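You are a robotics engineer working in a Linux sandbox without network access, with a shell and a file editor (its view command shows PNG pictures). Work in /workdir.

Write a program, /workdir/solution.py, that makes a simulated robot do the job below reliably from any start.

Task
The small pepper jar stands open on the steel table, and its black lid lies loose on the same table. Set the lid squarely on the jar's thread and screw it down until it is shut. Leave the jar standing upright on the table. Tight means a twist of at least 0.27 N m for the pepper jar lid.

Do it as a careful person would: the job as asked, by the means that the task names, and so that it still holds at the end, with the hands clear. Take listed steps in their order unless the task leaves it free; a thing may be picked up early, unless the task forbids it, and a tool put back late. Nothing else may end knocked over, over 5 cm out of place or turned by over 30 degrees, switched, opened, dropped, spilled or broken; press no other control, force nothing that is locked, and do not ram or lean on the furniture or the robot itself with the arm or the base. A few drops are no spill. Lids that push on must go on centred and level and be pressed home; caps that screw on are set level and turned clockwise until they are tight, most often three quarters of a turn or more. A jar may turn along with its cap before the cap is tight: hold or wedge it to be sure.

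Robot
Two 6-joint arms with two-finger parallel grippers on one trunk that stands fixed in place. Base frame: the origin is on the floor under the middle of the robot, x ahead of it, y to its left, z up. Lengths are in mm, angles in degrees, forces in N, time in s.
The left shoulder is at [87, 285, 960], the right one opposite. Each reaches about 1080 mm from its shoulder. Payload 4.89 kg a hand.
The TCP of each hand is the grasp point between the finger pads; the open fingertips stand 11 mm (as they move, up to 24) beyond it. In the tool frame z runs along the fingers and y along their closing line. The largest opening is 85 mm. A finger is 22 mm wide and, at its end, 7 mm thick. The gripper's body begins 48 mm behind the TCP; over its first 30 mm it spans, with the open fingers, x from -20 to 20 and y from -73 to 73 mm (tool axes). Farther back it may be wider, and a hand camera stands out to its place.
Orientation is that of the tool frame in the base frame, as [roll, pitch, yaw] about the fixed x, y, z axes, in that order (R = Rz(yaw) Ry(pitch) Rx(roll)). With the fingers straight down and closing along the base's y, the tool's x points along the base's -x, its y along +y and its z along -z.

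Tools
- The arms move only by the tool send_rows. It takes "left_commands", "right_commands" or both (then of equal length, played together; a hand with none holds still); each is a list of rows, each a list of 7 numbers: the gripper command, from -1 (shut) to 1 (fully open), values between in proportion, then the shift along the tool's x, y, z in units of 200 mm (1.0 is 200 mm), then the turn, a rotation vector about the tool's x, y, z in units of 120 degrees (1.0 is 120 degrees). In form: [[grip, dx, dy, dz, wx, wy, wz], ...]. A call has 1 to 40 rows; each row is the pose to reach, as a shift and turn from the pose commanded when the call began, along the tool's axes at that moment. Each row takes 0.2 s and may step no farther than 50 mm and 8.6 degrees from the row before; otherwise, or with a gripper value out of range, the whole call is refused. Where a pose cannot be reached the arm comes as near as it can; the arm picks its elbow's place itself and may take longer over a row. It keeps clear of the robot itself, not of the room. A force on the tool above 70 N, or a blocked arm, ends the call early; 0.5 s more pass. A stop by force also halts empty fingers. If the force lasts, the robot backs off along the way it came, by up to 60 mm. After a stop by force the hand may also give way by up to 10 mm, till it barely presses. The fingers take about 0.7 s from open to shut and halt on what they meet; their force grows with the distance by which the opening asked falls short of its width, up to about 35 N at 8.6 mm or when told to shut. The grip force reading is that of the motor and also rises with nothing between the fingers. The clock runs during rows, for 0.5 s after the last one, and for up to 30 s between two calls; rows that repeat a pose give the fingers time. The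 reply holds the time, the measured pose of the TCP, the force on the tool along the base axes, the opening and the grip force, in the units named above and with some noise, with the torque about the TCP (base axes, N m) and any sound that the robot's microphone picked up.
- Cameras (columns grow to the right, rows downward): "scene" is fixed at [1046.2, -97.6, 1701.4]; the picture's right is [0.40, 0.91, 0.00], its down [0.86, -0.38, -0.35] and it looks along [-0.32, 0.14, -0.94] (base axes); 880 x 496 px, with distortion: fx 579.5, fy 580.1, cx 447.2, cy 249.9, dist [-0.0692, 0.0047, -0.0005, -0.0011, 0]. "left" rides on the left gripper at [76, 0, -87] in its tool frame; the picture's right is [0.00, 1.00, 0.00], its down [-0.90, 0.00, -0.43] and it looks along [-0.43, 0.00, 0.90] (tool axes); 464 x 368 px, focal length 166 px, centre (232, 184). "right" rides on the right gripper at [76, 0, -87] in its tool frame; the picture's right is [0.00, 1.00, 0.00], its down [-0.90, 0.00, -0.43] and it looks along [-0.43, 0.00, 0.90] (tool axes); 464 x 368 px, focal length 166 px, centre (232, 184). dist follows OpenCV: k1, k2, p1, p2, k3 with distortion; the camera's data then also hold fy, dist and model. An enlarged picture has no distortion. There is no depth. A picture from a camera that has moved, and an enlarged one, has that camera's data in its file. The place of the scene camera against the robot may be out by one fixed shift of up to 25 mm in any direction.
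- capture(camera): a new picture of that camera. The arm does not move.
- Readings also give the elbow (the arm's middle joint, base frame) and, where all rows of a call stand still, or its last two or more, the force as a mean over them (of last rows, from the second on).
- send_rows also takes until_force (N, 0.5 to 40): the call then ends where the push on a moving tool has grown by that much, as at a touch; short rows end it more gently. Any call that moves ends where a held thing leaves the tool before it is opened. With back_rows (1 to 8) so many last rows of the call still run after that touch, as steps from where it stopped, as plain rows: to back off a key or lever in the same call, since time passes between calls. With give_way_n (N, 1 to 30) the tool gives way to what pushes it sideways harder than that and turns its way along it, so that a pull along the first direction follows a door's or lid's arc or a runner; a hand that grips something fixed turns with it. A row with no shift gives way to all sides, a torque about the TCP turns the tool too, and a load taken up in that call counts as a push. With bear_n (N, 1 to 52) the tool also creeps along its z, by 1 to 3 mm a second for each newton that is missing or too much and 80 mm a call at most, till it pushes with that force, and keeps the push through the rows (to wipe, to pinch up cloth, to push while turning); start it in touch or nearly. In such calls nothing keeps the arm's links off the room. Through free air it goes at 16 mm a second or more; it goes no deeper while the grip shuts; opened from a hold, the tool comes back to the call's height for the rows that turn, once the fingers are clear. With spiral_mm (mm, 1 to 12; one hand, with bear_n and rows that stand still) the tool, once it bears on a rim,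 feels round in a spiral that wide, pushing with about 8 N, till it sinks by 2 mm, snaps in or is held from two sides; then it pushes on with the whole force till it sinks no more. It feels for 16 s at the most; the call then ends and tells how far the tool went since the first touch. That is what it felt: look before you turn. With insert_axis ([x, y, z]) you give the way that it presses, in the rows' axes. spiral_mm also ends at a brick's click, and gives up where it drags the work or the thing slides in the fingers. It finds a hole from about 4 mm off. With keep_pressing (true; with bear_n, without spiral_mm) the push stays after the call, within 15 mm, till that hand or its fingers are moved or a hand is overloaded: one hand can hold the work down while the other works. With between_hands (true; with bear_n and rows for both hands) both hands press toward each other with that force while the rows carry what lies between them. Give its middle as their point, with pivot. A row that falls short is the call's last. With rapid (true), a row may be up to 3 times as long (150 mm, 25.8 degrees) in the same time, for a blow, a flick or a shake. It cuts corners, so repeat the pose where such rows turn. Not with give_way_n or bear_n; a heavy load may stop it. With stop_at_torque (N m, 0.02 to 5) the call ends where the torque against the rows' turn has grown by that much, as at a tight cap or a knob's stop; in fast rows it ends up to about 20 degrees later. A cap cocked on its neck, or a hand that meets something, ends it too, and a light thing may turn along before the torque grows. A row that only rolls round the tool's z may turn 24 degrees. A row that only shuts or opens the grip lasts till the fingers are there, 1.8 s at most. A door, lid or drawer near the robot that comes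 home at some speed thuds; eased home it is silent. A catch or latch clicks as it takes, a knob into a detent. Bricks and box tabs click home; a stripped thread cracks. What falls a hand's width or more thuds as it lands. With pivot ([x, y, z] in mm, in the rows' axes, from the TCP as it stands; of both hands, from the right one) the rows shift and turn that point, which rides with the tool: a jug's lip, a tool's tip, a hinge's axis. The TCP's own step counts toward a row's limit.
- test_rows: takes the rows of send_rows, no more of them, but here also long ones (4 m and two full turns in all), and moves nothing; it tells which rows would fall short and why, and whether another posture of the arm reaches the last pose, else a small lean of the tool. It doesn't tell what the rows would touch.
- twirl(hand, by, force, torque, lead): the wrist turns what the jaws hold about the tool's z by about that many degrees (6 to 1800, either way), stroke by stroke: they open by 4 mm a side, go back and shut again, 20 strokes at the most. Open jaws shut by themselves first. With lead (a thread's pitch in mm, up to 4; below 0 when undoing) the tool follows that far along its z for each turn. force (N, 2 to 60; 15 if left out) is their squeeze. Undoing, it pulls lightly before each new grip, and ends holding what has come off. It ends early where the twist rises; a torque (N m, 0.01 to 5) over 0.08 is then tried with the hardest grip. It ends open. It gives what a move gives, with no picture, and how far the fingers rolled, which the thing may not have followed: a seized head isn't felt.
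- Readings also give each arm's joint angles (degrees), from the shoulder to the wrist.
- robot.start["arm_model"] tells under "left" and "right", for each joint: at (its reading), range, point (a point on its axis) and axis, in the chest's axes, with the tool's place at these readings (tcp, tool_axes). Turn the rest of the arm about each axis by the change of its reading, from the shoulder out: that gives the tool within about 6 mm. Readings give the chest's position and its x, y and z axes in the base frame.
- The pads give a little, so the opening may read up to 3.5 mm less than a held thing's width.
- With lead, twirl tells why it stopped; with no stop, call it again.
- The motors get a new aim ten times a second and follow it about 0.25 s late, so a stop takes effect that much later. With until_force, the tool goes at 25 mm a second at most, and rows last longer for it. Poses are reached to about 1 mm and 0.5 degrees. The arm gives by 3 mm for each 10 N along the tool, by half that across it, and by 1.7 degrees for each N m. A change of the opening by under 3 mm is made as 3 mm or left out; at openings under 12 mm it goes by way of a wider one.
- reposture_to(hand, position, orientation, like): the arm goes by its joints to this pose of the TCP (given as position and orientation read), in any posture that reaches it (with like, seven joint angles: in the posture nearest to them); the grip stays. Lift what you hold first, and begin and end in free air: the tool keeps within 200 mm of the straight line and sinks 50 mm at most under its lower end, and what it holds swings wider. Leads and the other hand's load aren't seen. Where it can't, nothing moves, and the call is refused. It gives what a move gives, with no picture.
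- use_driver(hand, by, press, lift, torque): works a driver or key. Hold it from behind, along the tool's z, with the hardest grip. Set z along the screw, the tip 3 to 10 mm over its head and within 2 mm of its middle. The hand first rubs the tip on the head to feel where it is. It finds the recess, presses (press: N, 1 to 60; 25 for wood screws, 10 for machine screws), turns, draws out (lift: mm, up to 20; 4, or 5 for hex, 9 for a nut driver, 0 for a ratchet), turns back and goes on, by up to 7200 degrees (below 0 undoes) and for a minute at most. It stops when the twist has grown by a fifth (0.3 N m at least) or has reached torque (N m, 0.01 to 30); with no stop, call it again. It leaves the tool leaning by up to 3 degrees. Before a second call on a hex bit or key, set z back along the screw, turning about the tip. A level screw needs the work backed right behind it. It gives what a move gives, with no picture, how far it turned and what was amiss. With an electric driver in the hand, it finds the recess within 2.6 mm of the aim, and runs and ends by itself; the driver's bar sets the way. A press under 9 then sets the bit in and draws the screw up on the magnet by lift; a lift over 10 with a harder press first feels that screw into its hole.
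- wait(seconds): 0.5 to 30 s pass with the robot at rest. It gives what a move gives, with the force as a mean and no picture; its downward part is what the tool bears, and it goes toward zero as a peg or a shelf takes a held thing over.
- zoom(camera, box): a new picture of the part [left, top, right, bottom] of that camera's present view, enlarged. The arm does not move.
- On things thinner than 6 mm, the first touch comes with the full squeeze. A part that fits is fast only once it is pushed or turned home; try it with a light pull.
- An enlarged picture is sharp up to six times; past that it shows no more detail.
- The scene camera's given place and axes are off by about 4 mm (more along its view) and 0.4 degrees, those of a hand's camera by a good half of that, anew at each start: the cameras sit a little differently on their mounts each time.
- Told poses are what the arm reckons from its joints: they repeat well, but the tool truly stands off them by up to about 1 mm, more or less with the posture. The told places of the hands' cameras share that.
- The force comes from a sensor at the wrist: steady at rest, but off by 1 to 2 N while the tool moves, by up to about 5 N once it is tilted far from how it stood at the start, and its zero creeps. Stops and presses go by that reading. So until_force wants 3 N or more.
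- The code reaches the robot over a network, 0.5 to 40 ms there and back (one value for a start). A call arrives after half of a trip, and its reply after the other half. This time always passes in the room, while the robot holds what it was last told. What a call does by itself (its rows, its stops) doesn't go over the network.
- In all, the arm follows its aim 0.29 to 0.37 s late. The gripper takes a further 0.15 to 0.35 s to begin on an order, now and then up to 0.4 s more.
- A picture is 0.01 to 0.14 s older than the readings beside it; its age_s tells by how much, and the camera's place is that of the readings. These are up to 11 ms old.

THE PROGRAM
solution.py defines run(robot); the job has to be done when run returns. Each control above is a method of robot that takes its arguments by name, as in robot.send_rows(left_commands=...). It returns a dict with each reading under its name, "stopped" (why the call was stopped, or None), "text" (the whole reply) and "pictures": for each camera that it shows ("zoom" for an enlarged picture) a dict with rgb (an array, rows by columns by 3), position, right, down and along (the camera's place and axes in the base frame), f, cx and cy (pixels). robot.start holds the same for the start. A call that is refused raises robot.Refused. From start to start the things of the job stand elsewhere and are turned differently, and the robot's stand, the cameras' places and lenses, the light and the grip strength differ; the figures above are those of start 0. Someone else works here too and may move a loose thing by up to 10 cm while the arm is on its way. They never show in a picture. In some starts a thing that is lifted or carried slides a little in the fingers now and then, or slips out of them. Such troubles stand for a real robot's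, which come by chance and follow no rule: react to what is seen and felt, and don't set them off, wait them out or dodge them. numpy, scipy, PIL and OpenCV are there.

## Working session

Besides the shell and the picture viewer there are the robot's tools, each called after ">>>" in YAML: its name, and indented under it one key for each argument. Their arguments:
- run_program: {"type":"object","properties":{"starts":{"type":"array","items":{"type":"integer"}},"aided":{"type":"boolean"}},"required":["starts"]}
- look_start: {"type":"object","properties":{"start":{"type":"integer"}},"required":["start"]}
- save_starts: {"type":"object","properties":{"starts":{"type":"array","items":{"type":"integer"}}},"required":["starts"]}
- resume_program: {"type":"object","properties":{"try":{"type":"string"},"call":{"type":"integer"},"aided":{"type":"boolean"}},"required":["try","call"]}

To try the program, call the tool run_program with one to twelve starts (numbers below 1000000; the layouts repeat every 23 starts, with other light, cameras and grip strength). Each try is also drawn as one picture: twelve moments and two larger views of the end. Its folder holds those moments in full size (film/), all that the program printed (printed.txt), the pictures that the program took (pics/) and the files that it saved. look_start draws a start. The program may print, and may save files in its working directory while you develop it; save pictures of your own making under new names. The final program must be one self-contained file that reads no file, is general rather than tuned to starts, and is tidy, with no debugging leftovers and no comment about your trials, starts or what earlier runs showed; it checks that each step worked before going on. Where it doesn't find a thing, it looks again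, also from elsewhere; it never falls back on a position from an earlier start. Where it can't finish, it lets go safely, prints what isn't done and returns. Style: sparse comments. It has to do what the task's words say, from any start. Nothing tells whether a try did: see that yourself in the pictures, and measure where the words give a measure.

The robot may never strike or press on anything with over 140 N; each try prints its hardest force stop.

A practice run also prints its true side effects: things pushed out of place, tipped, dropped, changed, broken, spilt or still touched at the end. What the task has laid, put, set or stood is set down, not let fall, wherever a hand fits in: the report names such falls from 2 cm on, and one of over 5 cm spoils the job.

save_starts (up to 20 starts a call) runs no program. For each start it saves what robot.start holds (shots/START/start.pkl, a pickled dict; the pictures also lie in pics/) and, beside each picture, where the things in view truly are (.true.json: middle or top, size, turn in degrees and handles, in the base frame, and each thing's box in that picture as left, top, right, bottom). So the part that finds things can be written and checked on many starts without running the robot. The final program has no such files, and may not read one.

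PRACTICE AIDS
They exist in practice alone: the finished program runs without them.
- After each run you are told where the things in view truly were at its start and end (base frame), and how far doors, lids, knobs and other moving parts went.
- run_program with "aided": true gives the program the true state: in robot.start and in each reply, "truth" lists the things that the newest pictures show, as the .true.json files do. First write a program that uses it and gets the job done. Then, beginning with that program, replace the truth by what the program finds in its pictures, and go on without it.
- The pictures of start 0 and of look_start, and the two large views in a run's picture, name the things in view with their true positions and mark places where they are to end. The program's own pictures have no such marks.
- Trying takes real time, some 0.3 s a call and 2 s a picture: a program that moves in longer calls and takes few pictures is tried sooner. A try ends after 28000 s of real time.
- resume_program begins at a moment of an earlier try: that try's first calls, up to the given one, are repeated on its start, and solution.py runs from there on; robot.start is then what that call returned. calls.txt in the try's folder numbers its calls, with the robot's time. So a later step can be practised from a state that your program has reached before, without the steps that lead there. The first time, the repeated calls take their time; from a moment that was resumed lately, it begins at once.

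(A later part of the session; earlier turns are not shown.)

View /workdir/dev/m0.png

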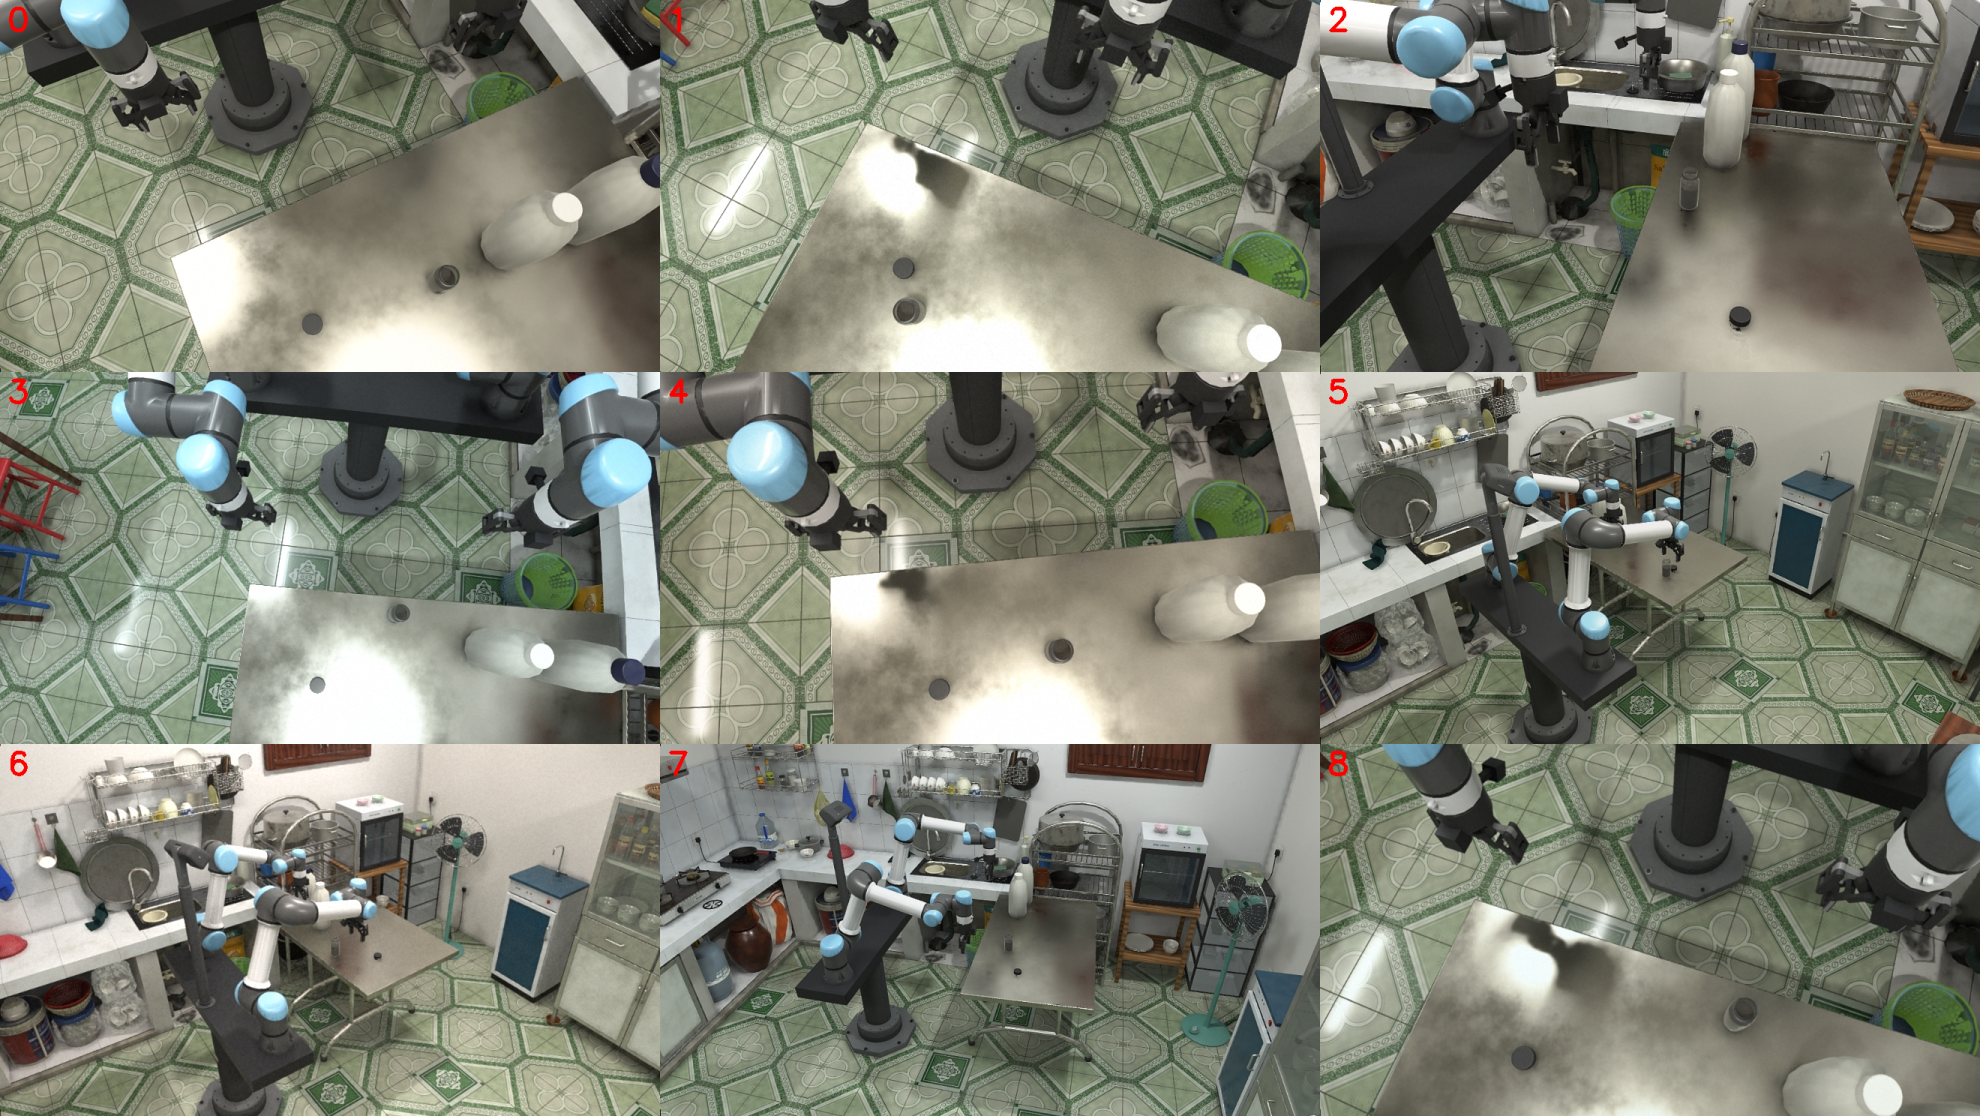

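View /workdir/dev/m1.png

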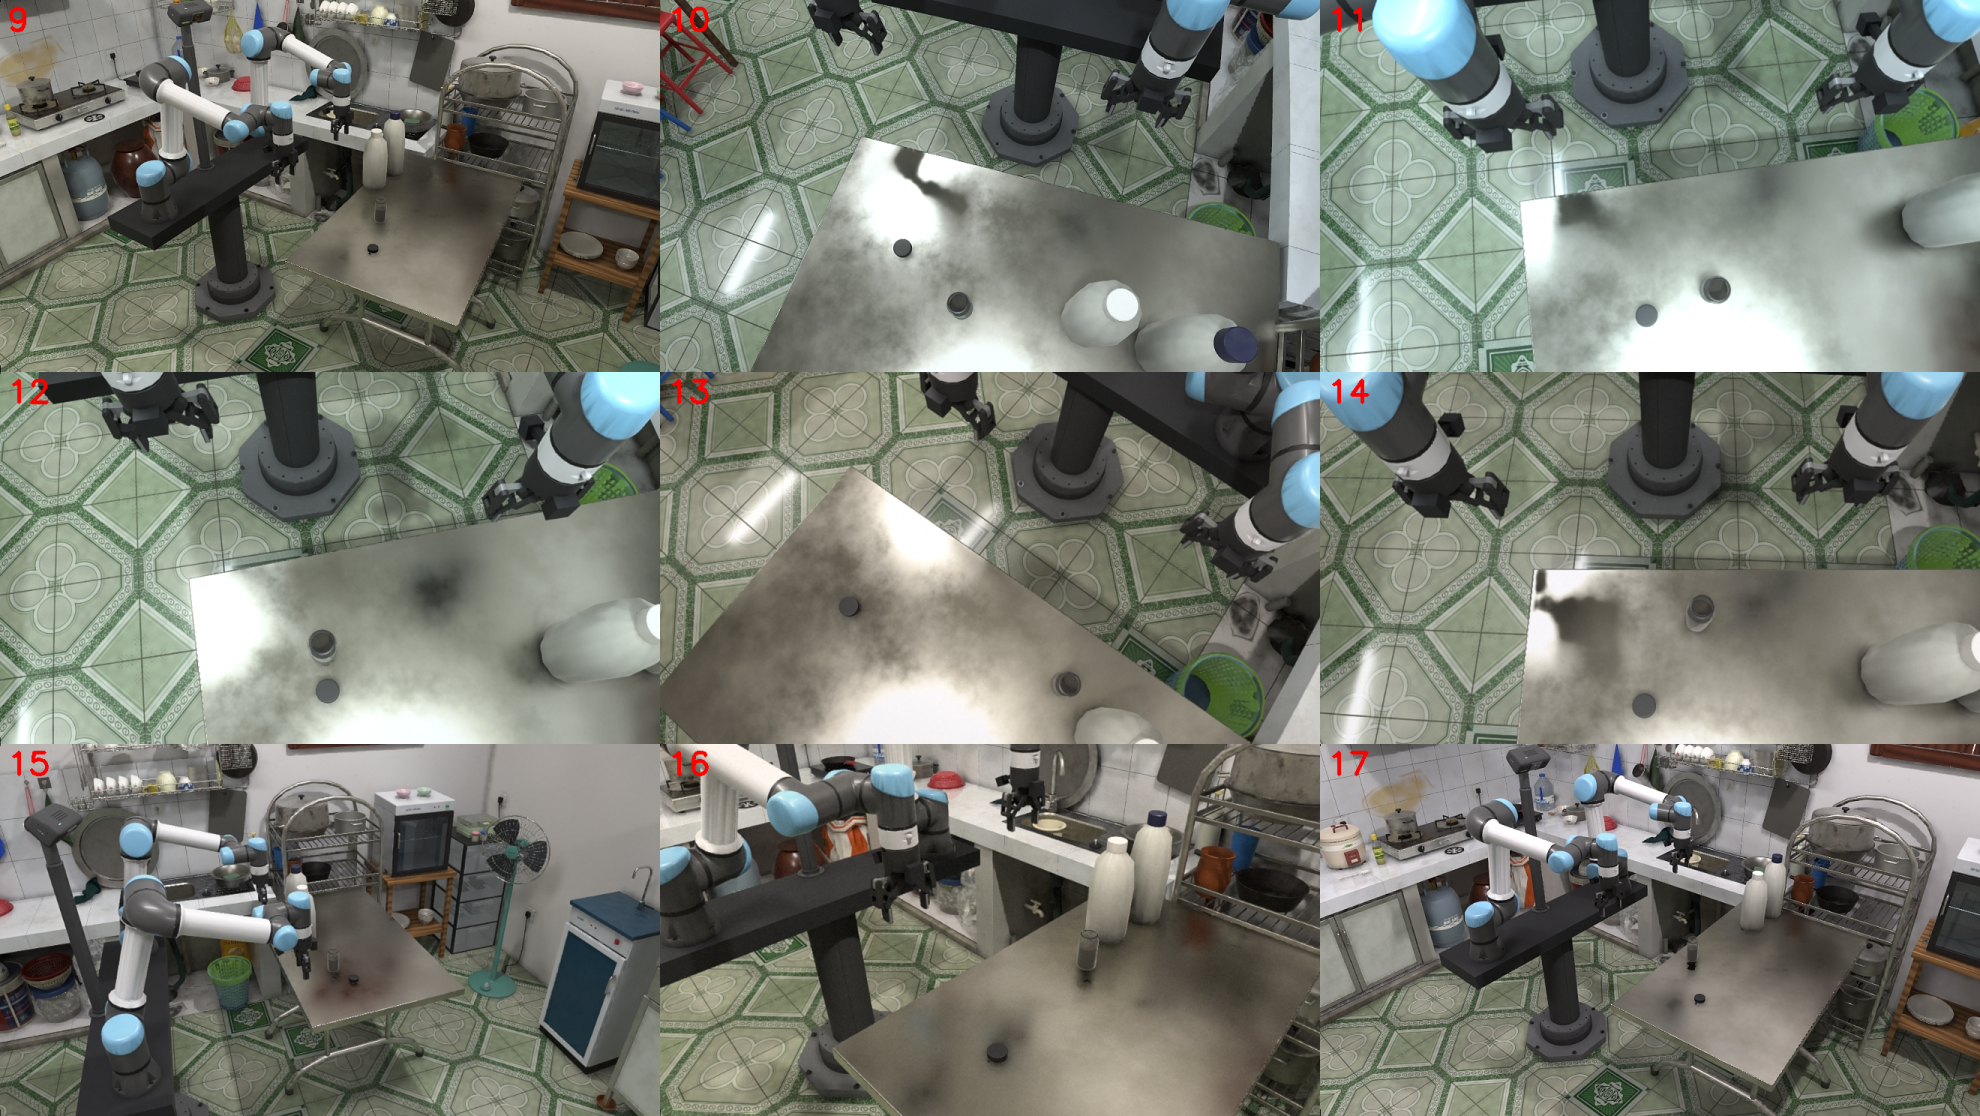

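```bash
cd /workdir; cat > dev/kin.py <<'EOF'
import numpy as np
import cv2
from scipy.spatial.transform import Rotation

UP = np.array([0.0, 0.0, 1.0])


def unit(v):
    return np.asarray(v, float) / np.linalg.norm(v)


def turn(axis, degrees):
    return cv2.Rodrigues(unit(axis) * np.radians(degrees))[0]


def rotvec(R):
    return Rotation.from_matrix(R).as_rotvec(degrees=True)


def wrap(a):
    return (a + 180.0) % 360.0 - 180.0


def cross(a, b):
    return np.array([a[1] * b[2] - a[2] * b[1], a[2] * b[0] - a[0] * b[2], a[0] * b[1] - a[1] * b[0]])


def angle_about(axis, a, b):
    return np.degrees(np.arctan2(axis @ cross(a, b), a @ b - (a @ axis) * (b @ axis)))


def tool_axes(heading, lean, roll=0.0):
    """Fingers leaning from straight down toward a heading; at roll 0 the camera rides behind or below them."""
    return turn(UP, heading) @ turn([0, 1, 0], 180.0 - lean) @ turn(UP, roll)


class Kinematics:
    """Closed-form kinematics of one arm, set up from the robot's own model."""

    JOINTS = [0, 1, 3, 4, 5, 6]

    def __init__(self, start, side):
        model = start["arm_model"][side]
        chest = np.array(start["chest position"])
        self.q0 = np.array(model["at"])[self.JOINTS]
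        self.limits = np.array(model["range"])[self.JOINTS]
        self.points = np.array(model["point"])[self.JOINTS] + chest
        self.axes = np.array([unit(model["axis"][j]) for j in self.JOINTS])
        self.R0 = Rotation.from_matrix(np.array(model["tool_axes"]).T).as_matrix()
        tcp = np.array(model["tcp"]) + chest
        P, n = self.points, self.axes[1]
        self.base = P[0]
        self.wrist0 = P[4] + self.axes[4] * ((P[5] - P[4]) @ self.axes[4])
        self.tool_length = np.linalg.norm(tcp - self.wrist0)
        self.link = (self.wrist0 - P[4]) @ self.axes[4]
        self.offset = (self.wrist0 - P[0]) @ n
        self.upper0, self.fore0 = [v - n * (v @ n) for v in (P[2] - P[1], P[3] - P[2])]
        self.upper, self.fore = np.linalg.norm(self.upper0), np.linalg.norm(self.fore0)

    def solve(self, p, R, flip):
        """Joint angles and joint places for a tool pose (elbow up, wrist by flip), or None out of reach."""
        z = R[:, 2]
        wrist = p - self.tool_length * z
        d = wrist - self.base
        r = np.hypot(d[0], d[1])
        if r < 2 * abs(self.offset):
            return None
        yaw = np.arctan2(d[1], d[0]) - np.arcsin(self.offset / r)
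        u, n = np.array([np.cos(yaw), np.sin(yaw), 0]), np.array([-np.sin(yaw), np.cos(yaw), 0])
        A = self.axes
        a5 = cross(n, z)
        if np.linalg.norm(a5) < 1e-3:
            return None
        a5 = unit(a5) * np.sign(A[4] @ cross(A[1], self.R0[:, 2])) * (-1 if flip else 1)
        knuckle = wrist - self.link * a5
        x, h = (knuckle - self.base) @ u, knuckle[2] - self.base[2]
        span = np.hypot(x, h)
        if span >= self.upper + self.fore:
            return None
        rise = np.arctan2(h, x) + np.arccos(np.clip(
            (span ** 2 + self.upper ** 2 - self.fore ** 2) / (2 * span * self.upper), -1, 1))
        upper = self.upper * (u * np.cos(rise) + UP * np.sin(rise))
        fore = x * u + h * UP - upper
        dq, M = np.zeros(6), np.eye(3)
        pairs = [(A[1], n), (self.upper0, upper), (self.fore0, fore), (A[4], a5),
                 (self.R0[:, 2], z), (self.R0[:, 0], R[:, 0])]
        for j, (was, now) in enumerate(pairs):
            dq[j] = angle_about(A[j], was, M.T @ now)
            M = M @ turn(A[j], dq[j])
        middle = self.limits.mean(1)
        q = middle + wrap(self.q0 + dq - middle)
        side = n * np.sign(self.offset)
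        places = dict(shoulder=self.base + side * 138, elbow_out=self.base + upper + side * 138,
                      elbow=self.base + upper, cuff=self.base + upper + fore, knuckle=knuckle, wrist=wrist)
        return q, places
EOF
cat > dev/t1.py <<'EOF'
import pickle,sys
sys.path.insert(0,'dev')
from kin import *
s0=pickle.load(open('shots/0/start.pkl','rb'))
for side in ['left','right']:
    K=Kinematics(s0,side)
    print(K.tool_length,K.link,K.offset,K.upper,K.fore)
    for i in [0,5,13]:
        s=pickle.load(open(f'shots/{i}/start.pkl','rb'))
        R=Rotation.from_euler('xyz',s[side+'_orientation'],degrees=True).as_matrix()
        print(K.solve(np.array(s[side+'_position']),R,False)[0].round(1), s[side+'_joint angles'])
    print(tool_axes(0,0).round(2))
    for lean,roll,flip in [(40,0,0),(80,0,0),(80,180,0),(80,180,1),(80,0,1),(0,90,0),(0,170,0)]:
        r=K.solve(np.array([800,0,780.]),tool_axes(0,lean,roll),flip)
        print(lean,roll,flip,r and (r[0].round(0), r[1]['knuckle'].round(),r[1]['cuff'].round()))
EOF
python3 dev/t1.py
```

```text
242.080049164699 100.02006790758944 -134.01904932466883 425.034952116552 391.9487901753871
[-11.5  14.6  96.4 110.9  90.  -11.5] [-11.5, 14.6, 0.0, 96.3, 110.9, 90.0, -11.5]
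[ 11.6  23.2  86.6 109.8  90.   11.6] [11.6, 23.2, 0.0, 86.6, 109.8, 90.0, 11.5]
[-23.   -6.4 119.  112.8  90.  -22.9] [-23.0, -6.4, 0.0, 119.0, 112.7, 90.0, -22.9]
[[-1.  0.  0.]
 [ 0.  1.  0.]
 [-0.  0. -1.]]
40 0 0 (array([ 25.,  57.,  79., 174., 106.,  20.]), array([572.,  34., 905.]), array([629., 155., 905.]))
80 0 0 (array([ 28.,  77.,  71., 227., 118.,   5.]), array([544.,   9., 724.]), array([607., 127., 724.]))
80 180 0 (array([  28.,   77.,   71.,  227.,  118., -175.]), array([544.,   9., 724.]), array([607., 127., 724.]))
80 180 1 (array([  28.,   59.,   72.,   30., -118.,    5.]), array([579.,  -9., 920.]), array([642., 109., 920.]))
80 0 1 (array([  28.,   59.,   72.,   30., -118., -175.]), array([579.,  -9., 920.]), array([642., 109., 920.]))
0 90 0 (array([ 21.,  62.,  49., 111.,  90., -69.]), array([ 706.,   35., 1022.]), array([ 753.,  161., 1022.]))
0 170 0 (array([  21.,   62.,   49.,  111.,   90., -149.]), array([ 706.,   35., 1022.]), array([ 753.,  161., 1022.]))
242.0600126149144 -99.97528277888813 134.02742713459838 425.0228370840794 392.0175872736432
[  7.4   9.1 104.6 113.7  90.    7.4] [7.4, 9.1, 0.0, 104.6, 113.8, 90.0, 7.4]
[ -3.2   8.8  95.1 104.   90.   -3.2] [-3.2, 8.9, 0.0, 95.1, 104.0, 90.0, -3.2]
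[ 25.   18.8  87.7 106.6  90.   25. ] [25.0, 18.8, 0.0, 87.6, 106.6, 90.0, 25.0]
[[-1.  0.  0.]
 [ 0.  1.  0.]
 [-0.  0. -1.]]
40 0 0 (array([ 25.,  57.,  79., 174., 106.,  20.]), array([572., -34., 905.]), array([ 629., -155.,  905.]))
80 0 0 (array([ 28.,  77.,  71., 227., 118.,   5.]), array([544.,  -9., 724.]), array([ 607., -127.,  724.]))
80 180 0 (array([  28.,   77.,   71.,  227.,  118., -175.]), array([544.,  -9., 724.]), array([ 607., -127.,  724.]))
80 180 1 (array([  28.,   59.,   72.,   30., -118.,    5.]), array([579.,   9., 920.]), array([ 642., -109.,  920.]))
80 0 1 (array([  28.,   59.,   72.,   30., -118., -175.]), array([579.,   9., 920.]), array([ 642., -109.,  920.]))
0 90 0 (array([ 21.,  62.,  49., 111.,  90., 111.]), array([ 706.,  -35., 1022.]), array([ 753., -161., 1022.]))
0 170 0 (array([  21.,   62.,   49.,  111.,   90., -169.]), array([ 706.,  -35., 1022.]), array([ 753., -161., 1022.]))
```

```bash
cd /workdir; cat > dev/mv.py <<'EOF'

def pose_of(reply, side):
    R = Rotation.from_euler("xyz", reply[side + "_orientation"], degrees=True).as_matrix()
    return np.array(reply[side + "_position"], float), R


class Rig:
    def __init__(self, robot):
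        self.robot = robot
        self.now = robot.start
        self.grip = dict(left=1.0, right=1.0)
        self.kin = {s: Kinematics(robot.start, s) for s in ('left', 'right')}

    def call(self, name, **kw):
        r = getattr(self.robot, name)(**kw)
        if 'left_position' in r:
            self.now = r
        return r

    def pose(self, side):
        return pose_of(self.now, side)

    def move(self, side, p, R, step=35.0, swing=7.0, **kw):
        while True:
            p0, R0 = self.pose(side)
            d, w = R0.T @ (np.array(p) - p0), rotvec(R0.T @ R)
            n = max(1, int(np.ceil(max(np.linalg.norm(d) / step, np.linalg.norm(w) / swing))))
            rows = [[self.grip[side], *(d * k / n / 200), *(w * k / n / 120)] for k in range(1, n + 1)]
            r = self.call('send_rows', **{side + '_commands': [[float(v) for v in row] for row in rows[:40]]}, **kw)
            if n <= 40 or r['stopped']:
                return r

    def jaws(self, side, gap):
        self.grip[side] = float(np.clip(gap / 42.5 - 1, -1, 1))
        return self.call('send_rows', **{side + '_commands': [[self.grip[side], 0, 0, 0, 0, 0, 0]] * 3})
EOF
cat > dev/e1.py <<'EOF'

def run(robot):
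    import pickle
    rig = Rig(robot)
    print(robot.start.get('truth'))
    out = {}
    r = rig.move('right', [560, -200, 1080], tool_axes(10, 35))
    print(r['text']); print(r.keys(), r['pictures'].keys())
    r = rig.move('left', [520, 200, 1100], tool_axes(-5, 35))
    for c in ('left', 'right'):
        r = rig.call('capture', camera=c)
        print(r['text'], r.keys()); print(r.get('truth'))
        r = rig.call('zoom', camera=c, box=[0, 0, 464, 368])
        z = r['pictures']['zoom']
        print(r['text'], {k: (v.shape if k == 'rgb' else v) for k, v in z.items()})
        r = rig.call('zoom', camera=c, box=[116, 40, 348, 220])
        z = r['pictures']['zoom']
        print({k: (v.shape if k == 'rgb' else v) for k, v in z.items()})
    r = rig.call('zoom', camera='scene', box=[400, 300, 600, 480])
    z = r['pictures']['zoom']
    print({k: (v.shape if k == 'rgb' else v) for k, v in z.items()})
    jar = np.array([887, 137, 720.])
    r = rig.move('left', [600, 137, 1000], tool_axes(0, 35))
    r = rig.move('left', jar + [-100, 0, 190], tool_axes(0, 35))
    r = rig.call('capture', camera='left')
    r = rig.call('zoom', camera='left', box=[162, 90, 302, 230])
    r = rig.move('right', [900, -120, 830], tool_axes(0, 20))
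    r = rig.call('capture', camera='right')
    r = rig.call('zoom', camera='right', box=[182, 110, 282, 210])
    r = rig.move('left', [560, 200, 1000], tool_axes(0, 35))
    R = tool_axes(0, 85, 180)
    p = np.array([700, 137, 900.])
    q = rig.kin['left'].solve(p, R, True)[0]
    r = rig.call('reposture_to', hand='left', position=p.tolist(), orientation=Rotation.from_matrix(R).as_euler('xyz', degrees=True).tolist(), like=[float(v) for v in np.insert(q, 2, 0)])
    print(q, r['text'])
    r = rig.move('left', jar + [-90, 0, 55], R)
    r = rig.call('capture', camera='left')
    r = rig.move('left', jar + [0, 0, 55], R)
    print(r['text'])
    r = rig.call('capture', camera='left')
    r = rig.call('zoom', camera='left', box=[152, 60, 312, 220])
    r = rig.call('zoom', camera='scene', box=[400, 200, 700, 480])
EOF
cat dev/kin.py dev/mv.py dev/e1.py > solution.py
```

```text
(no output)
```

>>> run_program:
  starts: [4]
  aided: true

```text
start 4: the program ran to its end; ended at 20 s after 24 calls; force stops 0; side effects: none; picture: runs/003_start4/film.png
truly, at the start (base frame, mm): pepper jar middle [887.0, 137.0, 777.0], turned -126.0 degrees; rice wine bottle middle [832.0, 417.0, 870.0], turned 0.0 degrees; pepper jar lid middle [950.0, -120.0, 728.0], turned 0.0 degrees
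truly, at the end (base frame, mm): pepper jar middle [887.0, 137.0, 777.0], turned -126.0 degrees; pepper jar lid middle [950.0, -120.0, 728.0], turned 0.0 degrees; rice wine bottle middle [832.0, 417.0, 870.0], turned 0.0 degrees
th', 'pictures'])
[{'name': 'pepper jar', 'centre': [887.0, 137.0, 777.0], 'size': [52.0, 52.0, 113.0], 'yaw': -126.0, 'tilt': 0, 'foot_top_z': [720.0, 833.0]}]
1.00 times; it has an f, cx and cy of its own {'position': array([ 448.8, -219.5, 1108.8]), 'right': array([-0.1694,  0.9856, -0.0019]), 'down': array([0.4852, 0.085 , 0.8703]), 'along': array([ 0.8579,  0.1464, -0.4925]), 'f': 166.2, 'cx': 232.0, 'cy': 184.0, 'age_s': 0.014, 'rgb': (368, 464, 3)}
{'position': array([ 448.8, -219.5, 1108.8]), 'right': array([-0.1694,  0.9856, -0.0019]), 'down': array([0.4851, 0.085 , 0.8703]), 'along': array([ 0.8579,  0.1464, -0.4925]), 'f': 332.4, 'cx': 232.0, 'cy': 292.0, 'age_s': 0.034, 'rgb': (368, 464, 3)}
{'position': array([ 893.9,   19.3, 1707.9]), 'right': array([0.069 , 0.9976, 0.    ]), 'down': array([ 0.9736, -0.0673, -0.2179]), 'along': array([-0.2174,  0.015 , -0.976 ]), 'f': 1599.6, 'cx': 293.8, 'cy': -135.7, 'age_s': 0.111, 'rgb': (497, 880, 3)}
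[  19.44593863   32.17867507  107.57503183   44.44728702 -109.37400592
    1.76245449] time: 17.6
left_position: [700.4, 137.5, 900.1]
left_orientation: [179.9, -85.2, -0.1]
left_ft_force: [-0.7, 1.3, 1.0]
left_torque: [-0.04, 0.05, -0.14]
left_finger_gap: 85.2
left_grasp_force: 0.0
left_joint angles: [19.3, 32.2, 0.0, 107.7, 44.8, -109.0, 1.7]
left_elbow: [271.1, 339.0, 1320.1]
right_position: [899.7, -118.8, 829.6]
right_orientation: [-180.0, 19.7, 180.0]
right_ft_force: [-1.1, 0.7, -0.8]
right_torque: [-0.1, -0.21, -0.03]
right_finger_gap: 85.2
right_grasp_force: 0.0
right_joint angles: [12.2, 56.9, 0.0, 58.5, 134.6, 94.1, 11.5]
right_elbow: [405.9, -338.0, 1192.0]
chest position: [-0.1, -0.0, 960.1]
chest axes: [[1.0, 0.0, 0.0], [0.0, 1.0, 0.0], [0.0, 0.0, 1.0]]
time: 20.4
left_position: [886.5, 137.0, 774.7]
left_orientation: [-179.5, -84.9, -0.4]
left_ft_force: [-1.2, 1.8, 1.5]
left_torque: [-0.06, 0.11, -0.25]
left_finger_gap: 85.2
left_grasp_force: 0.0
left_joint angles: [13.9, 60.0, 0.0, 74.9, 39.7, -104.0, 1.2]
left_elbow: [416.0, 325.0, 1173.0]
right_position: [899.8, -118.7, 829.7]
right_orientation: [-180.0, 19.7, 180.0]
right_ft_force: [-0.7, 0.3, -1.0]
right_torque: [-0.05, -0.18, -0.02]
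right_finger_gap: 85.2
right_grasp_force: 0.0
right_joint angles: [12.2, 56.9, 0.0, 58.5, 134.6, 94.1, 11.5]
right_elbow: [405.9, -338.0, 1192.0]
left joints allow a turn about the tool's z of: [170.0, -170.0]
chest position: [-0.1, -0.0, 960.1]
chest axes: [[1.0, 0.0, 0.0], [0.0, 1.0, 0.0], [0.0, 0.0, 1.0]]
```

```bash
cd /workdir; ls runs/003_start4 runs/003_start4/pics runs/003_start4/film; head -c 2500 runs/003_start4/printed.txt; cat runs/003_start4/calls.txt | cut -c1-150
cat > dev/mont.py <<'EOF'
import sys,cv2,numpy as np,os
def mont(files,out,cols=4,size=(464,368)):
    ims=[]
    for f in files:
        im=cv2.imread(f) if isinstance(f,str) else f
        s=min(size[0]/im.shape[1],size[1]/im.shape[0])
        im=cv2.resize(im,None,fx=s,fy=s,interpolation=cv2.INTER_AREA if s<1 else cv2.INTER_CUBIC)
        c=np.zeros((size[1],size[0],3),np.uint8); c[:im.shape[0],:im.shape[1]]=im[:size[1],:size[0]]
        if isinstance(f,str): cv2.putText(c,os.path.basename(f)[:-4],(4,16),0,0.5,(0,255,255),1)
        ims.append(c)
    while len(ims)%cols: ims.append(np.zeros_like(ims[0]))
    cv2.imwrite(out,np.vstack([np.hstack(ims[i:i+cols]) for i in range(0,len(ims),cols)]))
if __name__=='__main__':
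    mont(sys.argv[3:],sys.argv[1],int(sys.argv[2]))
EOF
python3 dev/mont.py dev/a.png 4 $(ls runs/003_start4/pics/*.png | tail -n 16)
```

```text
runs/003_start4:
calls.txt
film
film.png
pics
printed.txt
solution.py

runs/003_start4/film:
00_0s.png
01_0s.png
02_5s.png
03_5s.png
04_5s.png
05_10s.png
06_10s.png
07_18s.png
08_18s.png
09_18s.png
10_20s.png
11_20s.png

runs/003_start4/pics:
000_left.json
000_left.png
000_right.json
000_right.png
000_scene.json
000_scene.png
003_left.json
003_left.png
004_zoom.json
004_zoom.png
005_zoom.json
005_zoom.png
006_right.json
006_right.png
007_zoom.json
007_zoom.png
008_zoom.json
008_zoom.png
009_zoom.json
009_zoom.png
013_left.json
013_left.png
014_zoom.json
014_zoom.png
017_right.json
017_right.png
018_zoom.json
018_zoom.png
023_left.json
023_left.png
025_left.json
025_left.png
026_zoom.json
026_zoom.png
027_zoom.json
027_zoom.png
[{'name': 'pepper jar', 'centre': [887.0, 137.0, 777.0], 'size': [52.0, 52.0, 113.0], 'yaw': -126.0, 'tilt': 0, 'foot_top_z': [720.0, 833.0]}, {'name': 'rice wine bottle', 'centre': [832.0, 417.0, 870.0], 'size': [120.0, 120.0, 300.0], 'yaw': 0.0, 'tilt': 0, 'foot_top_z': [720.0, 1020.0]}, {'name': 'pepper jar lid', 'centre': [950.0, -120.0, 728.0], 'size': [44.0, 44.0, 15.0], 'yaw': 0.0, 'tilt': 0, 'foot_top_z': [720.0, 735.0]}]
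time: 1.9
left_position: [547.9, 317.6, 1072.6]
left_orientation: [-179.9, -0.1, 180.0]
left_ft_force: [0.0, 0.2, 0.5]
left_torque: [-0.03, 0.01, 0.0]
left_finger_gap: 85.2
left_grasp_force: 0.0
left_joint angles: [-3.8, -0.7, 0.0, 101.0, 100.3, 89.9, -3.8]
left_elbow: [55.1, 413.0, 1385.1]
right_position: [560.0, -200.2, 1080.0]
right_orientation: [-179.9, 35.2, -170.1]
right_ft_force: [-1.5, 0.8, -1.4]
right_torque: [-0.05, -0.32, -0.11]
right_finger_gap: 85.2
right_grasp_force: 0.0
right_joint angles: [9.5, -6.6, 0.0, 121.0, 149.6, 89.9, -0.3]
right_elbow: [11.2, -421.2, 1382.0]
right joints allow a turn about the tool's z of: [170.0, -170.0]
chest position: [-0.1, -0.0, 960.1]
chest axes: [[1.0, -0.0001, -0.0001], [0.0001, 1.0, 0.0], [0.0001, 0.0, 1.0]]
dict_keys(['stopped', 'text', 'time', 'left_position', 'left_orientation', 'left_ft_force', 'left_torque', 'left_finger_gap', 'left_grasp_force', 'left_joint angles', 'left_elbow', 'right_position', 'right_orientation', 'right_ft_force', 'right_torque', 'right_finger_gap', 'right_grasp_force', 'right_joint angles', 'right_elbow', "right joints allow a turn about the tool's z of", 'chest position', 'chest axes', 'truth', 'pictures']) dict_keys([])
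taken dict_keys(['stopped', 'text', 'taken', 'truth', 'pictures'])
[{'name': 'pepper jar', 'centre': [887.0, 137.0, 777.0], 'size': [52.0, 52.0, 113.0], 'yaw': -126.0, 'tilt': 0, 'foot_top_z': [720.0, 833.0]}]
1.00 times; it has an f, cx and cy of its own {'position': array([ 408.2,  210.7, 1128. ]), 'right': array([ 0.0874,  0.9962, -0.0022]), 'down': array([ 0.49  , -0.041 ,  0.8708]), 'along': array([ 0.8674, -0.0771, -0.4917]), 'f': 166.2, 'cx': 232.0, 'cy': 184.0, 'age_s': 0.036, 'rgb': (368, 464, 3)}
{'position': array([ 408.1,  210.7, 1128. ]), 'right': array([ 0.0875,  0.9962, -0.0023]), 'down': array([ 0.4899, -0.041 ,  0.8708]), 'along': array([ 0.8674, -0.0772, -0.4916]), 'f': 332.4, 'cx': 232.0, 'cy': 292.0, 'age_s': 0.023, 'rgb': (368, 464, 3)}
taken dict_keys(['stopped', 'text', 'taken', 'truth', 'pictures'])
[{'name': 'p1 1.9 s send_rows
2 3.7 s send_rows
3 3.7 s capture
4 3.7 s zoom
5 3.7 s zoom
6 3.7 s capture
7 3.8 s zoom
8 3.8 s zoom
9 3.8 s zoom
10 5.4 s send_rows
11 7.2 s send_rows
12 7.2 s capture
13 7.3 s zoom
14 10.5 s send_rows
15 10.5 s capture
16 10.5 s zoom
17 12.7 s send_rows
18 17.6 s reposture_to
19 19.2 s send_rows
20 19.2 s capture
21 20.4 s send_rows
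22 20.4 s capture
23 20.5 s zoom
24 20.5 s zoom
```

View /workdir/dev/a.png

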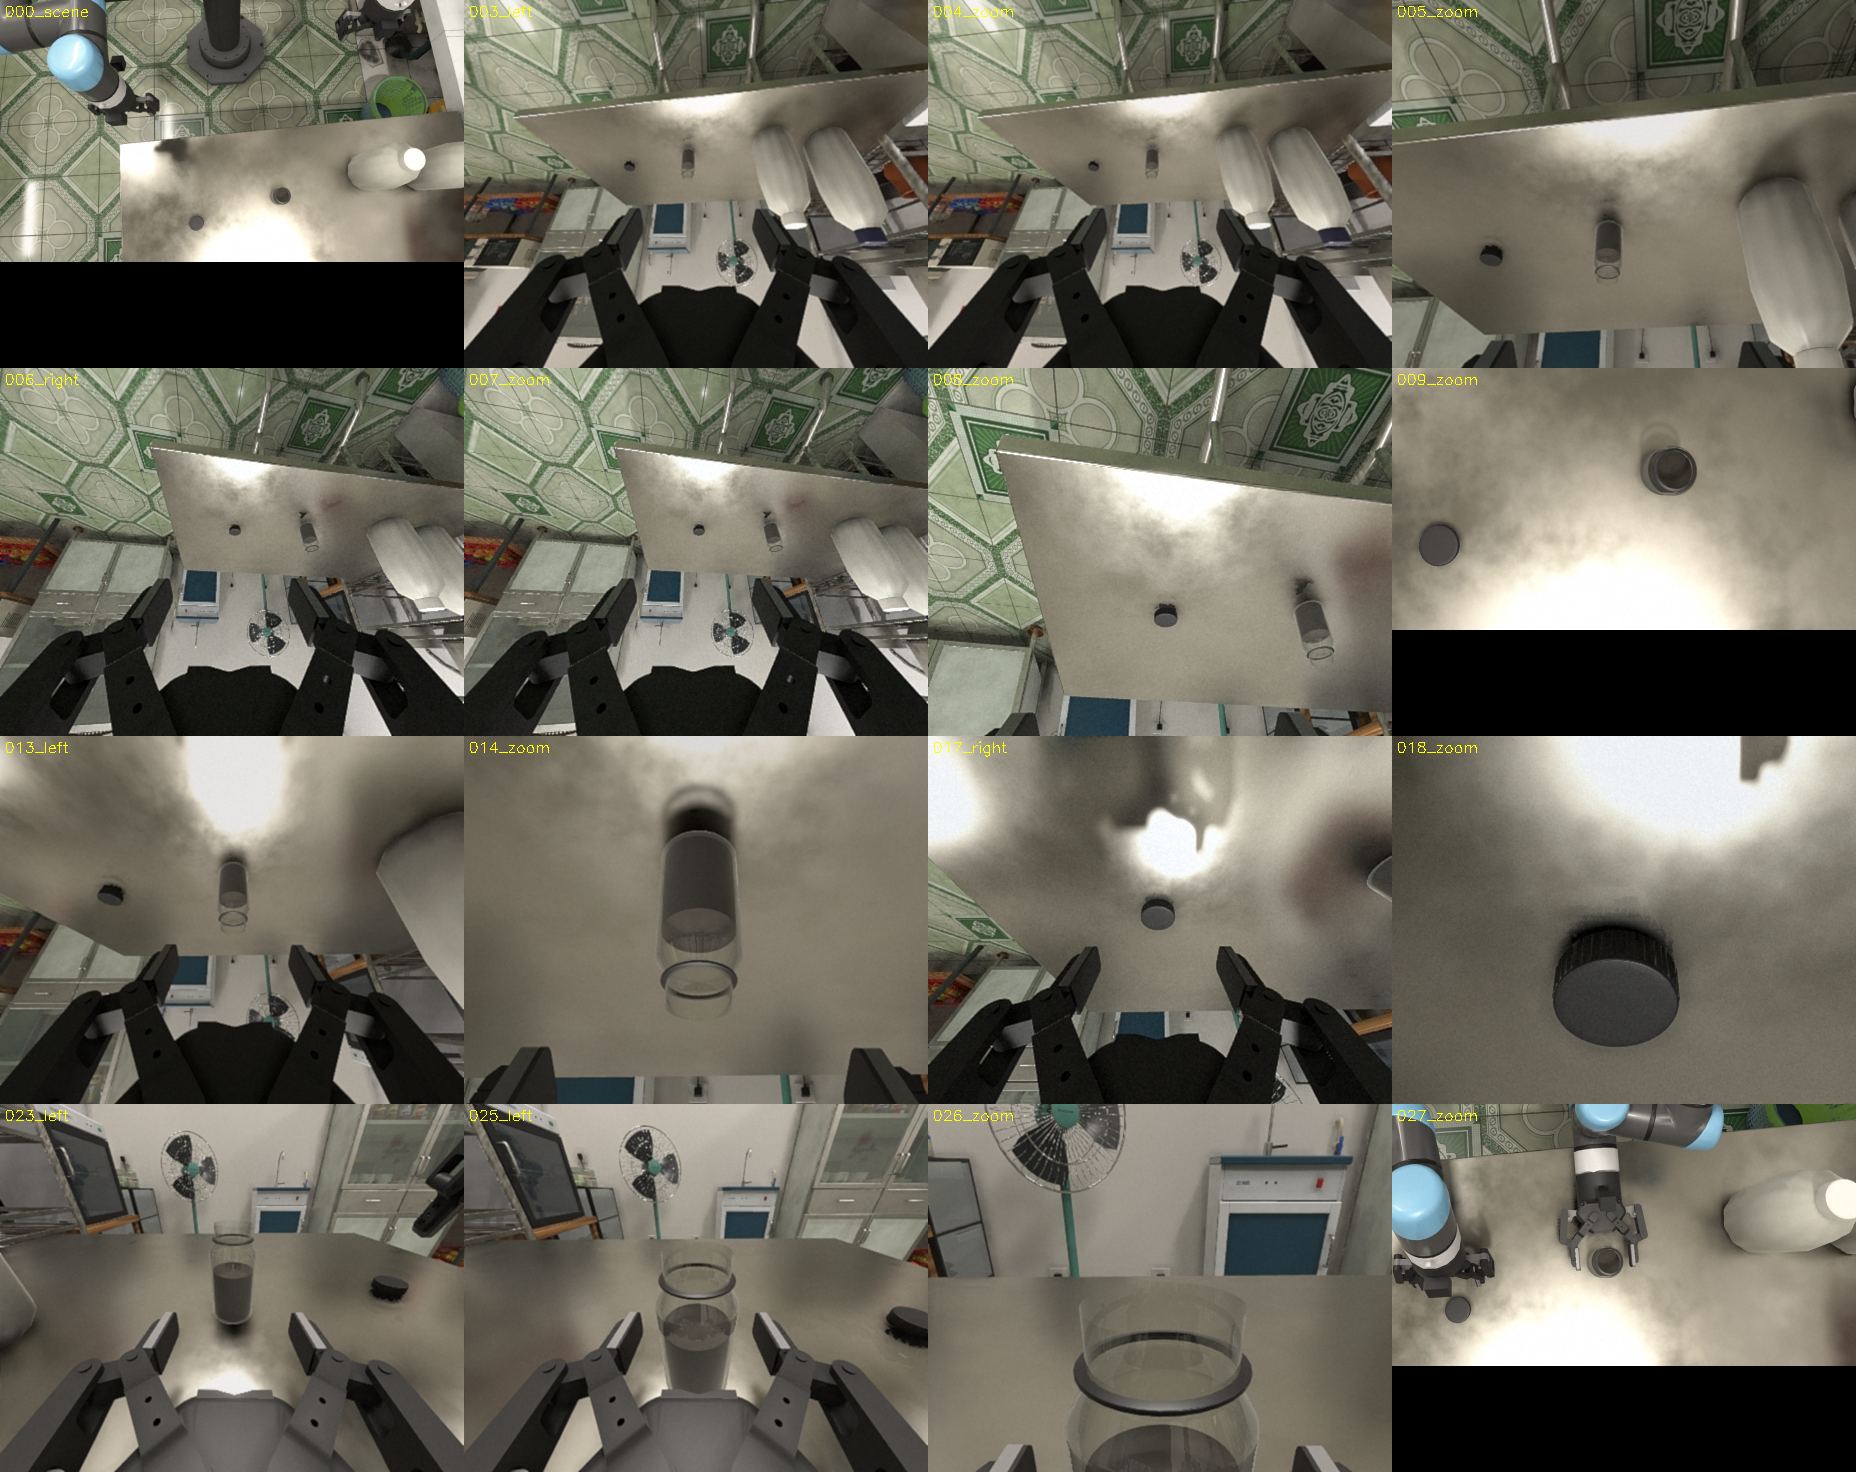

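```bash
cd /workdir; cat > dev/e2.py <<'EOF'

def brief(tag, r, side):
    print(tag, r['time'], r['stopped'], r[side + '_position'], r[side + '_orientation'], 'F', r[side + '_ft_force'], 'T', r[side + '_torque'], 'gap', r[side + '_finger_gap'], r[side + '_grasp_force'])
    extra = [l for l in r['text'].split('\n') if not l.startswith(('left_', 'right_', 'chest', 'time'))]
    if extra: print('     ', extra)
    print('     ', [(t['name'], t['centre'], t['tilt'], t['yaw']) for t in r.get('truth', []) if 'pepper' in t['name']])


def run(robot):
    rig = Rig(robot)
    jar = np.array([887, 137, 720.]); lid = np.array([950, -120, 720.])
    spot = np.array([830, -20, 720.])
    R = tool_axes(0, 86, 180)
    p = np.array([680, 137, 900.])
    q = rig.kin['left'].solve(p, R, True)[0]
    r = rig.call('reposture_to', hand='left', position=p.tolist(), orientation=Rotation.from_matrix(R).as_euler('xyz', degrees=True).tolist(), like=[float(v) for v in np.insert(q, 2, 0)])
    brief('repost', r, 'left')
    r = rig.move('left', jar + [-90, 0, 52], R)
    r = rig.move('left', jar + [-3, 0, 52], R, step=15)
    brief('at jar', r, 'left')
    r = rig.jaws('left', 0); brief('grip', r, 'left')
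    r = rig.call('capture', camera='left')
    r = rig.move('left', jar + [-3, 0, 58], R, step=3); brief('lift', r, 'left')
    R = tool_axes(-25, 86, 180)
    r = rig.move('left', spot + [0, 0, 58] - 3 * R[:, 2], R, step=15); brief('carried', r, 'left')
    r = rig.move('left', spot + [0, 0, 50] - 3 * R[:, 2], R, step=1, until_force=4); brief('down', r, 'left')
    r = rig.call('capture', camera='left'); print(r['truth'])
    Rl = tool_axes(15, 20)
    tip = lid + [0, 0, 6]
    r = rig.move('right', tip - 22 * Rl[:, 2] + [-60, -20, 150], Rl)
    r = rig.jaws('right', 66)
    r = rig.move('right', tip - 22 * Rl[:, 2] + [0, 0, 30], Rl)
    r = rig.move('right', tip - 22 * Rl[:, 2], Rl, step=6, until_force=5); brief('at lid', r, 'right')
    r = rig.jaws('right', 0); brief('grip', r, 'right')
    r = rig.call('capture', camera='right')
    r = rig.move('right', tip - 22 * Rl[:, 2] + [0, 0, 10], Rl, step=5)
    near = np.array([860, -190, 720.]); tip = near + [0, 0, 6]
    r = rig.move('right', tip - 22 * Rl[:, 2] + [0, 0, 10], Rl, step=20); brief('carried', r, 'right')
    r = rig.move('right', tip - 22 * Rl[:, 2] + [0, 0, -3], Rl, step=1.5, until_force=4); brief('down', r, 'right')
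    r = rig.jaws('right', 66)
    r = rig.move('right', tip - 22 * Rl[:, 2] + [0, 0, 50], Rl)
    Rd = tool_axes(15, 0)
    r = rig.move('right', near + [0, 0, 70], Rd)
    r = rig.call('capture', camera='right'); print(r['truth'])
    c = np.array([t['centre'] for t in r['truth'] if t['name'] == 'pepper jar lid'][0]); c[2] = 720
    r = rig.jaws('right', 52)
    r = rig.move('right', c + [0, 0, 40], Rd)
    r = rig.move('right', c + [0, 0, 12], Rd, step=1.5, until_force=4); brief('touch table', r, 'right')
    p, _ = rig.pose('right')
    r = rig.move('right', p + [0, 0, 4], Rd)
    r = rig.jaws('right', 0); brief('grip', r, 'right')
    zg = rig.pose('right')[0][2] - 720
    r = rig.call('capture', camera='right')
    r = rig.call('zoom', camera='right', box=[172, 170, 292, 290])
    r = rig.move('right', c + [0, 0, 170], Rd)
    r = rig.call('capture', camera='left'); print(r['truth'])
    j = np.array([t['centre'] for t in r['truth'] if t['name'] == 'pepper jar'][0]); j[2] = 720
    r = rig.move('right', j + [0, 0, 170], Rd)
    r = rig.move('right', j + [0, 0, 113 + zg + 6], Rd); brief('over', r, 'right')
    r = rig.call('capture', camera='left'); print(r['truth'])
    r = rig.call('zoom', camera='left', box=[152, 70, 312, 210])
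    r = rig.call('capture', camera='right')
    r = rig.call('zoom', camera='scene', box=[360, 280, 560, 400])
    r = rig.move('right', j + [0, 0, 113 + zg - 20], Rd, step=1, until_force=5); brief('seat', r, 'right')
    r = rig.call('zoom', camera='left', box=[152, 70, 312, 210]); print(r['truth'])
    r = rig.call('twirl', hand='right', by=720, force=20, torque=0.4, lead=3); brief('twirl', r, 'right'); brief('', r, 'left')
    r = rig.call('zoom', camera='left', box=[152, 70, 312, 210]); print(r['truth'])
    r = rig.call('zoom', camera='scene', box=[360, 280, 560, 400])
EOF
cat dev/kin.py dev/mv.py dev/e2.py > solution.py
```

```text
(no output)
```

>>> run_program:
  starts: [4]
  aided: true

```text
start 4: the program ran to its end; ended at 81 s after 42 calls; force stops 0; side effects: pepper jar is still touched; picture: runs/004_start4/film.png
truly, at the start (base frame, mm): pepper jar middle [887.0, 137.0, 777.0], turned -126.0 degrees; rice wine bottle middle [832.0, 417.0, 870.0], turned 0.0 degrees; pepper jar lid middle [950.0, -120.0, 728.0], turned 0.0 degrees
truly, at the end (base frame, mm): pepper jar middle [830.0, -20.0, 777.0], turned -160.0 degrees; pepper jar lid middle [831.0, -21.0, 829.0], turned 87.0 degrees; rice wine bottle middle [832.0, 417.0, 870.0], turned 0.0 degrees
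': [831.0, -21.0, 848.0], 'size': [44.0, 44.0, 15.0], 'yaw': 0.0, 'tilt': 1, 'foot_top_z': [840.0, 856.0]}, {'name': 'rice wine bottle', 'centre': [832.0, 417.0, 870.0], 'size': [120.0, 120.0, 300.0], 'yaw': 0.0, 'tilt': 0, 'foot_top_z': [720.0, 1020.0]}]
seat 53.8 stopped in row 20 (right hand): the force on the tool changed by as much as was asked; the commanded pose now lies on the row's line, as far along as the tool got [830.5, -20.8, 849.1] [-180.0, -0.1, -165.0] F [0.6, -0.1, 0.2] T [0.0, 0.06, 0.03] gap 43.5 38.5
      ["right joints allow a turn about the tool's z of: [170.0, -170.0]", "stopped in row 20 (right hand): the force on the tool changed by as much as was asked; the commanded pose now lies on the row's line, as far along as the tool got"]
      [('pepper jar', [831.0, -21.0, 777.0], 0, -151.0), ('pepper jar lid', [831.0, -21.0, 832.0], 0, 0.0)]
[{'name': 'pepper jar', 'centre': [831.0, -21.0, 777.0], 'size': [52.0, 52.0, 113.0], 'yaw': -151.0, 'tilt': 0, 'foot_top_z': [720.0, 833.0]}, {'name': 'pepper jar lid', 'centre': [831.0, -21.0, 832.0], 'size': [44.0, 44.0, 15.0], 'yaw': 0.0, 'tilt': 0, 'foot_top_z': [825.0, 840.0]}, {'name': 'rice wine bottle', 'centre': [832.0, 417.0, 870.0], 'size': [120.0, 120.0, 300.0], 'yaw': 0.0, 'tilt': 0, 'foot_top_z': [720.0, 1020.0]}]
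twirl 81.4 the twist at the wrist rose to the torque asked for [831.5, -21.0, 846.9] [-179.8, -0.2, 164.5] F [-0.1, -0.1, -0.3] T [-0.01, -0.02, 0.0] gap 65.3 0.0
      ['fingers rolled: 250.0', 'strokes: 4', 'stopped: the twist at the wrist rose to the torque asked for']
      [('pepper jar', [830.0, -20.0, 777.0], 0, -160.0), ('pepper jar lid', [831.0, -21.0, 829.0], 0, 87.0)]
 81.4 the twist at the wrist rose to the torque asked for [827.6, -18.5, 772.0] [179.0, -86.0, -24.2] F [0.6, 0.9, 0.7] T [0.05, 0.06, -0.07] gap 50.0 34.1
      ['fingers rolled: 250.0', 'strokes: 4', 'stopped: the twist at the wrist rose to the torque asked for']
      [('pepper jar', [830.0, -20.0, 777.0], 0, -160.0), ('pepper jar lid', [831.0, -21.0, 829.0], 0, 87.0)]
[{'name': 'pepper jar', 'centre': [830.0, -20.0, 777.0], 'size': [52.0, 52.0, 113.0], 'yaw': -160.0, 'tilt': 0, 'foot_top_z': [720.0, 834.0]}, {'name': 'pepper jar lid', 'centre': [831.0, -21.0, 829.0], 'size': [44.0, 44.0, 15.0], 'yaw': 87.0, 'tilt': 0, 'foot_top_z': [822.0, 837.0]}, {'name': 'rice wine bottle', 'centre': [832.0, 417.0, 870.0], 'size': [120.0, 120.0, 300.0], 'yaw': 0.0, 'tilt': 0, 'foot_top_z': [720.0, 1020.0]}]
```

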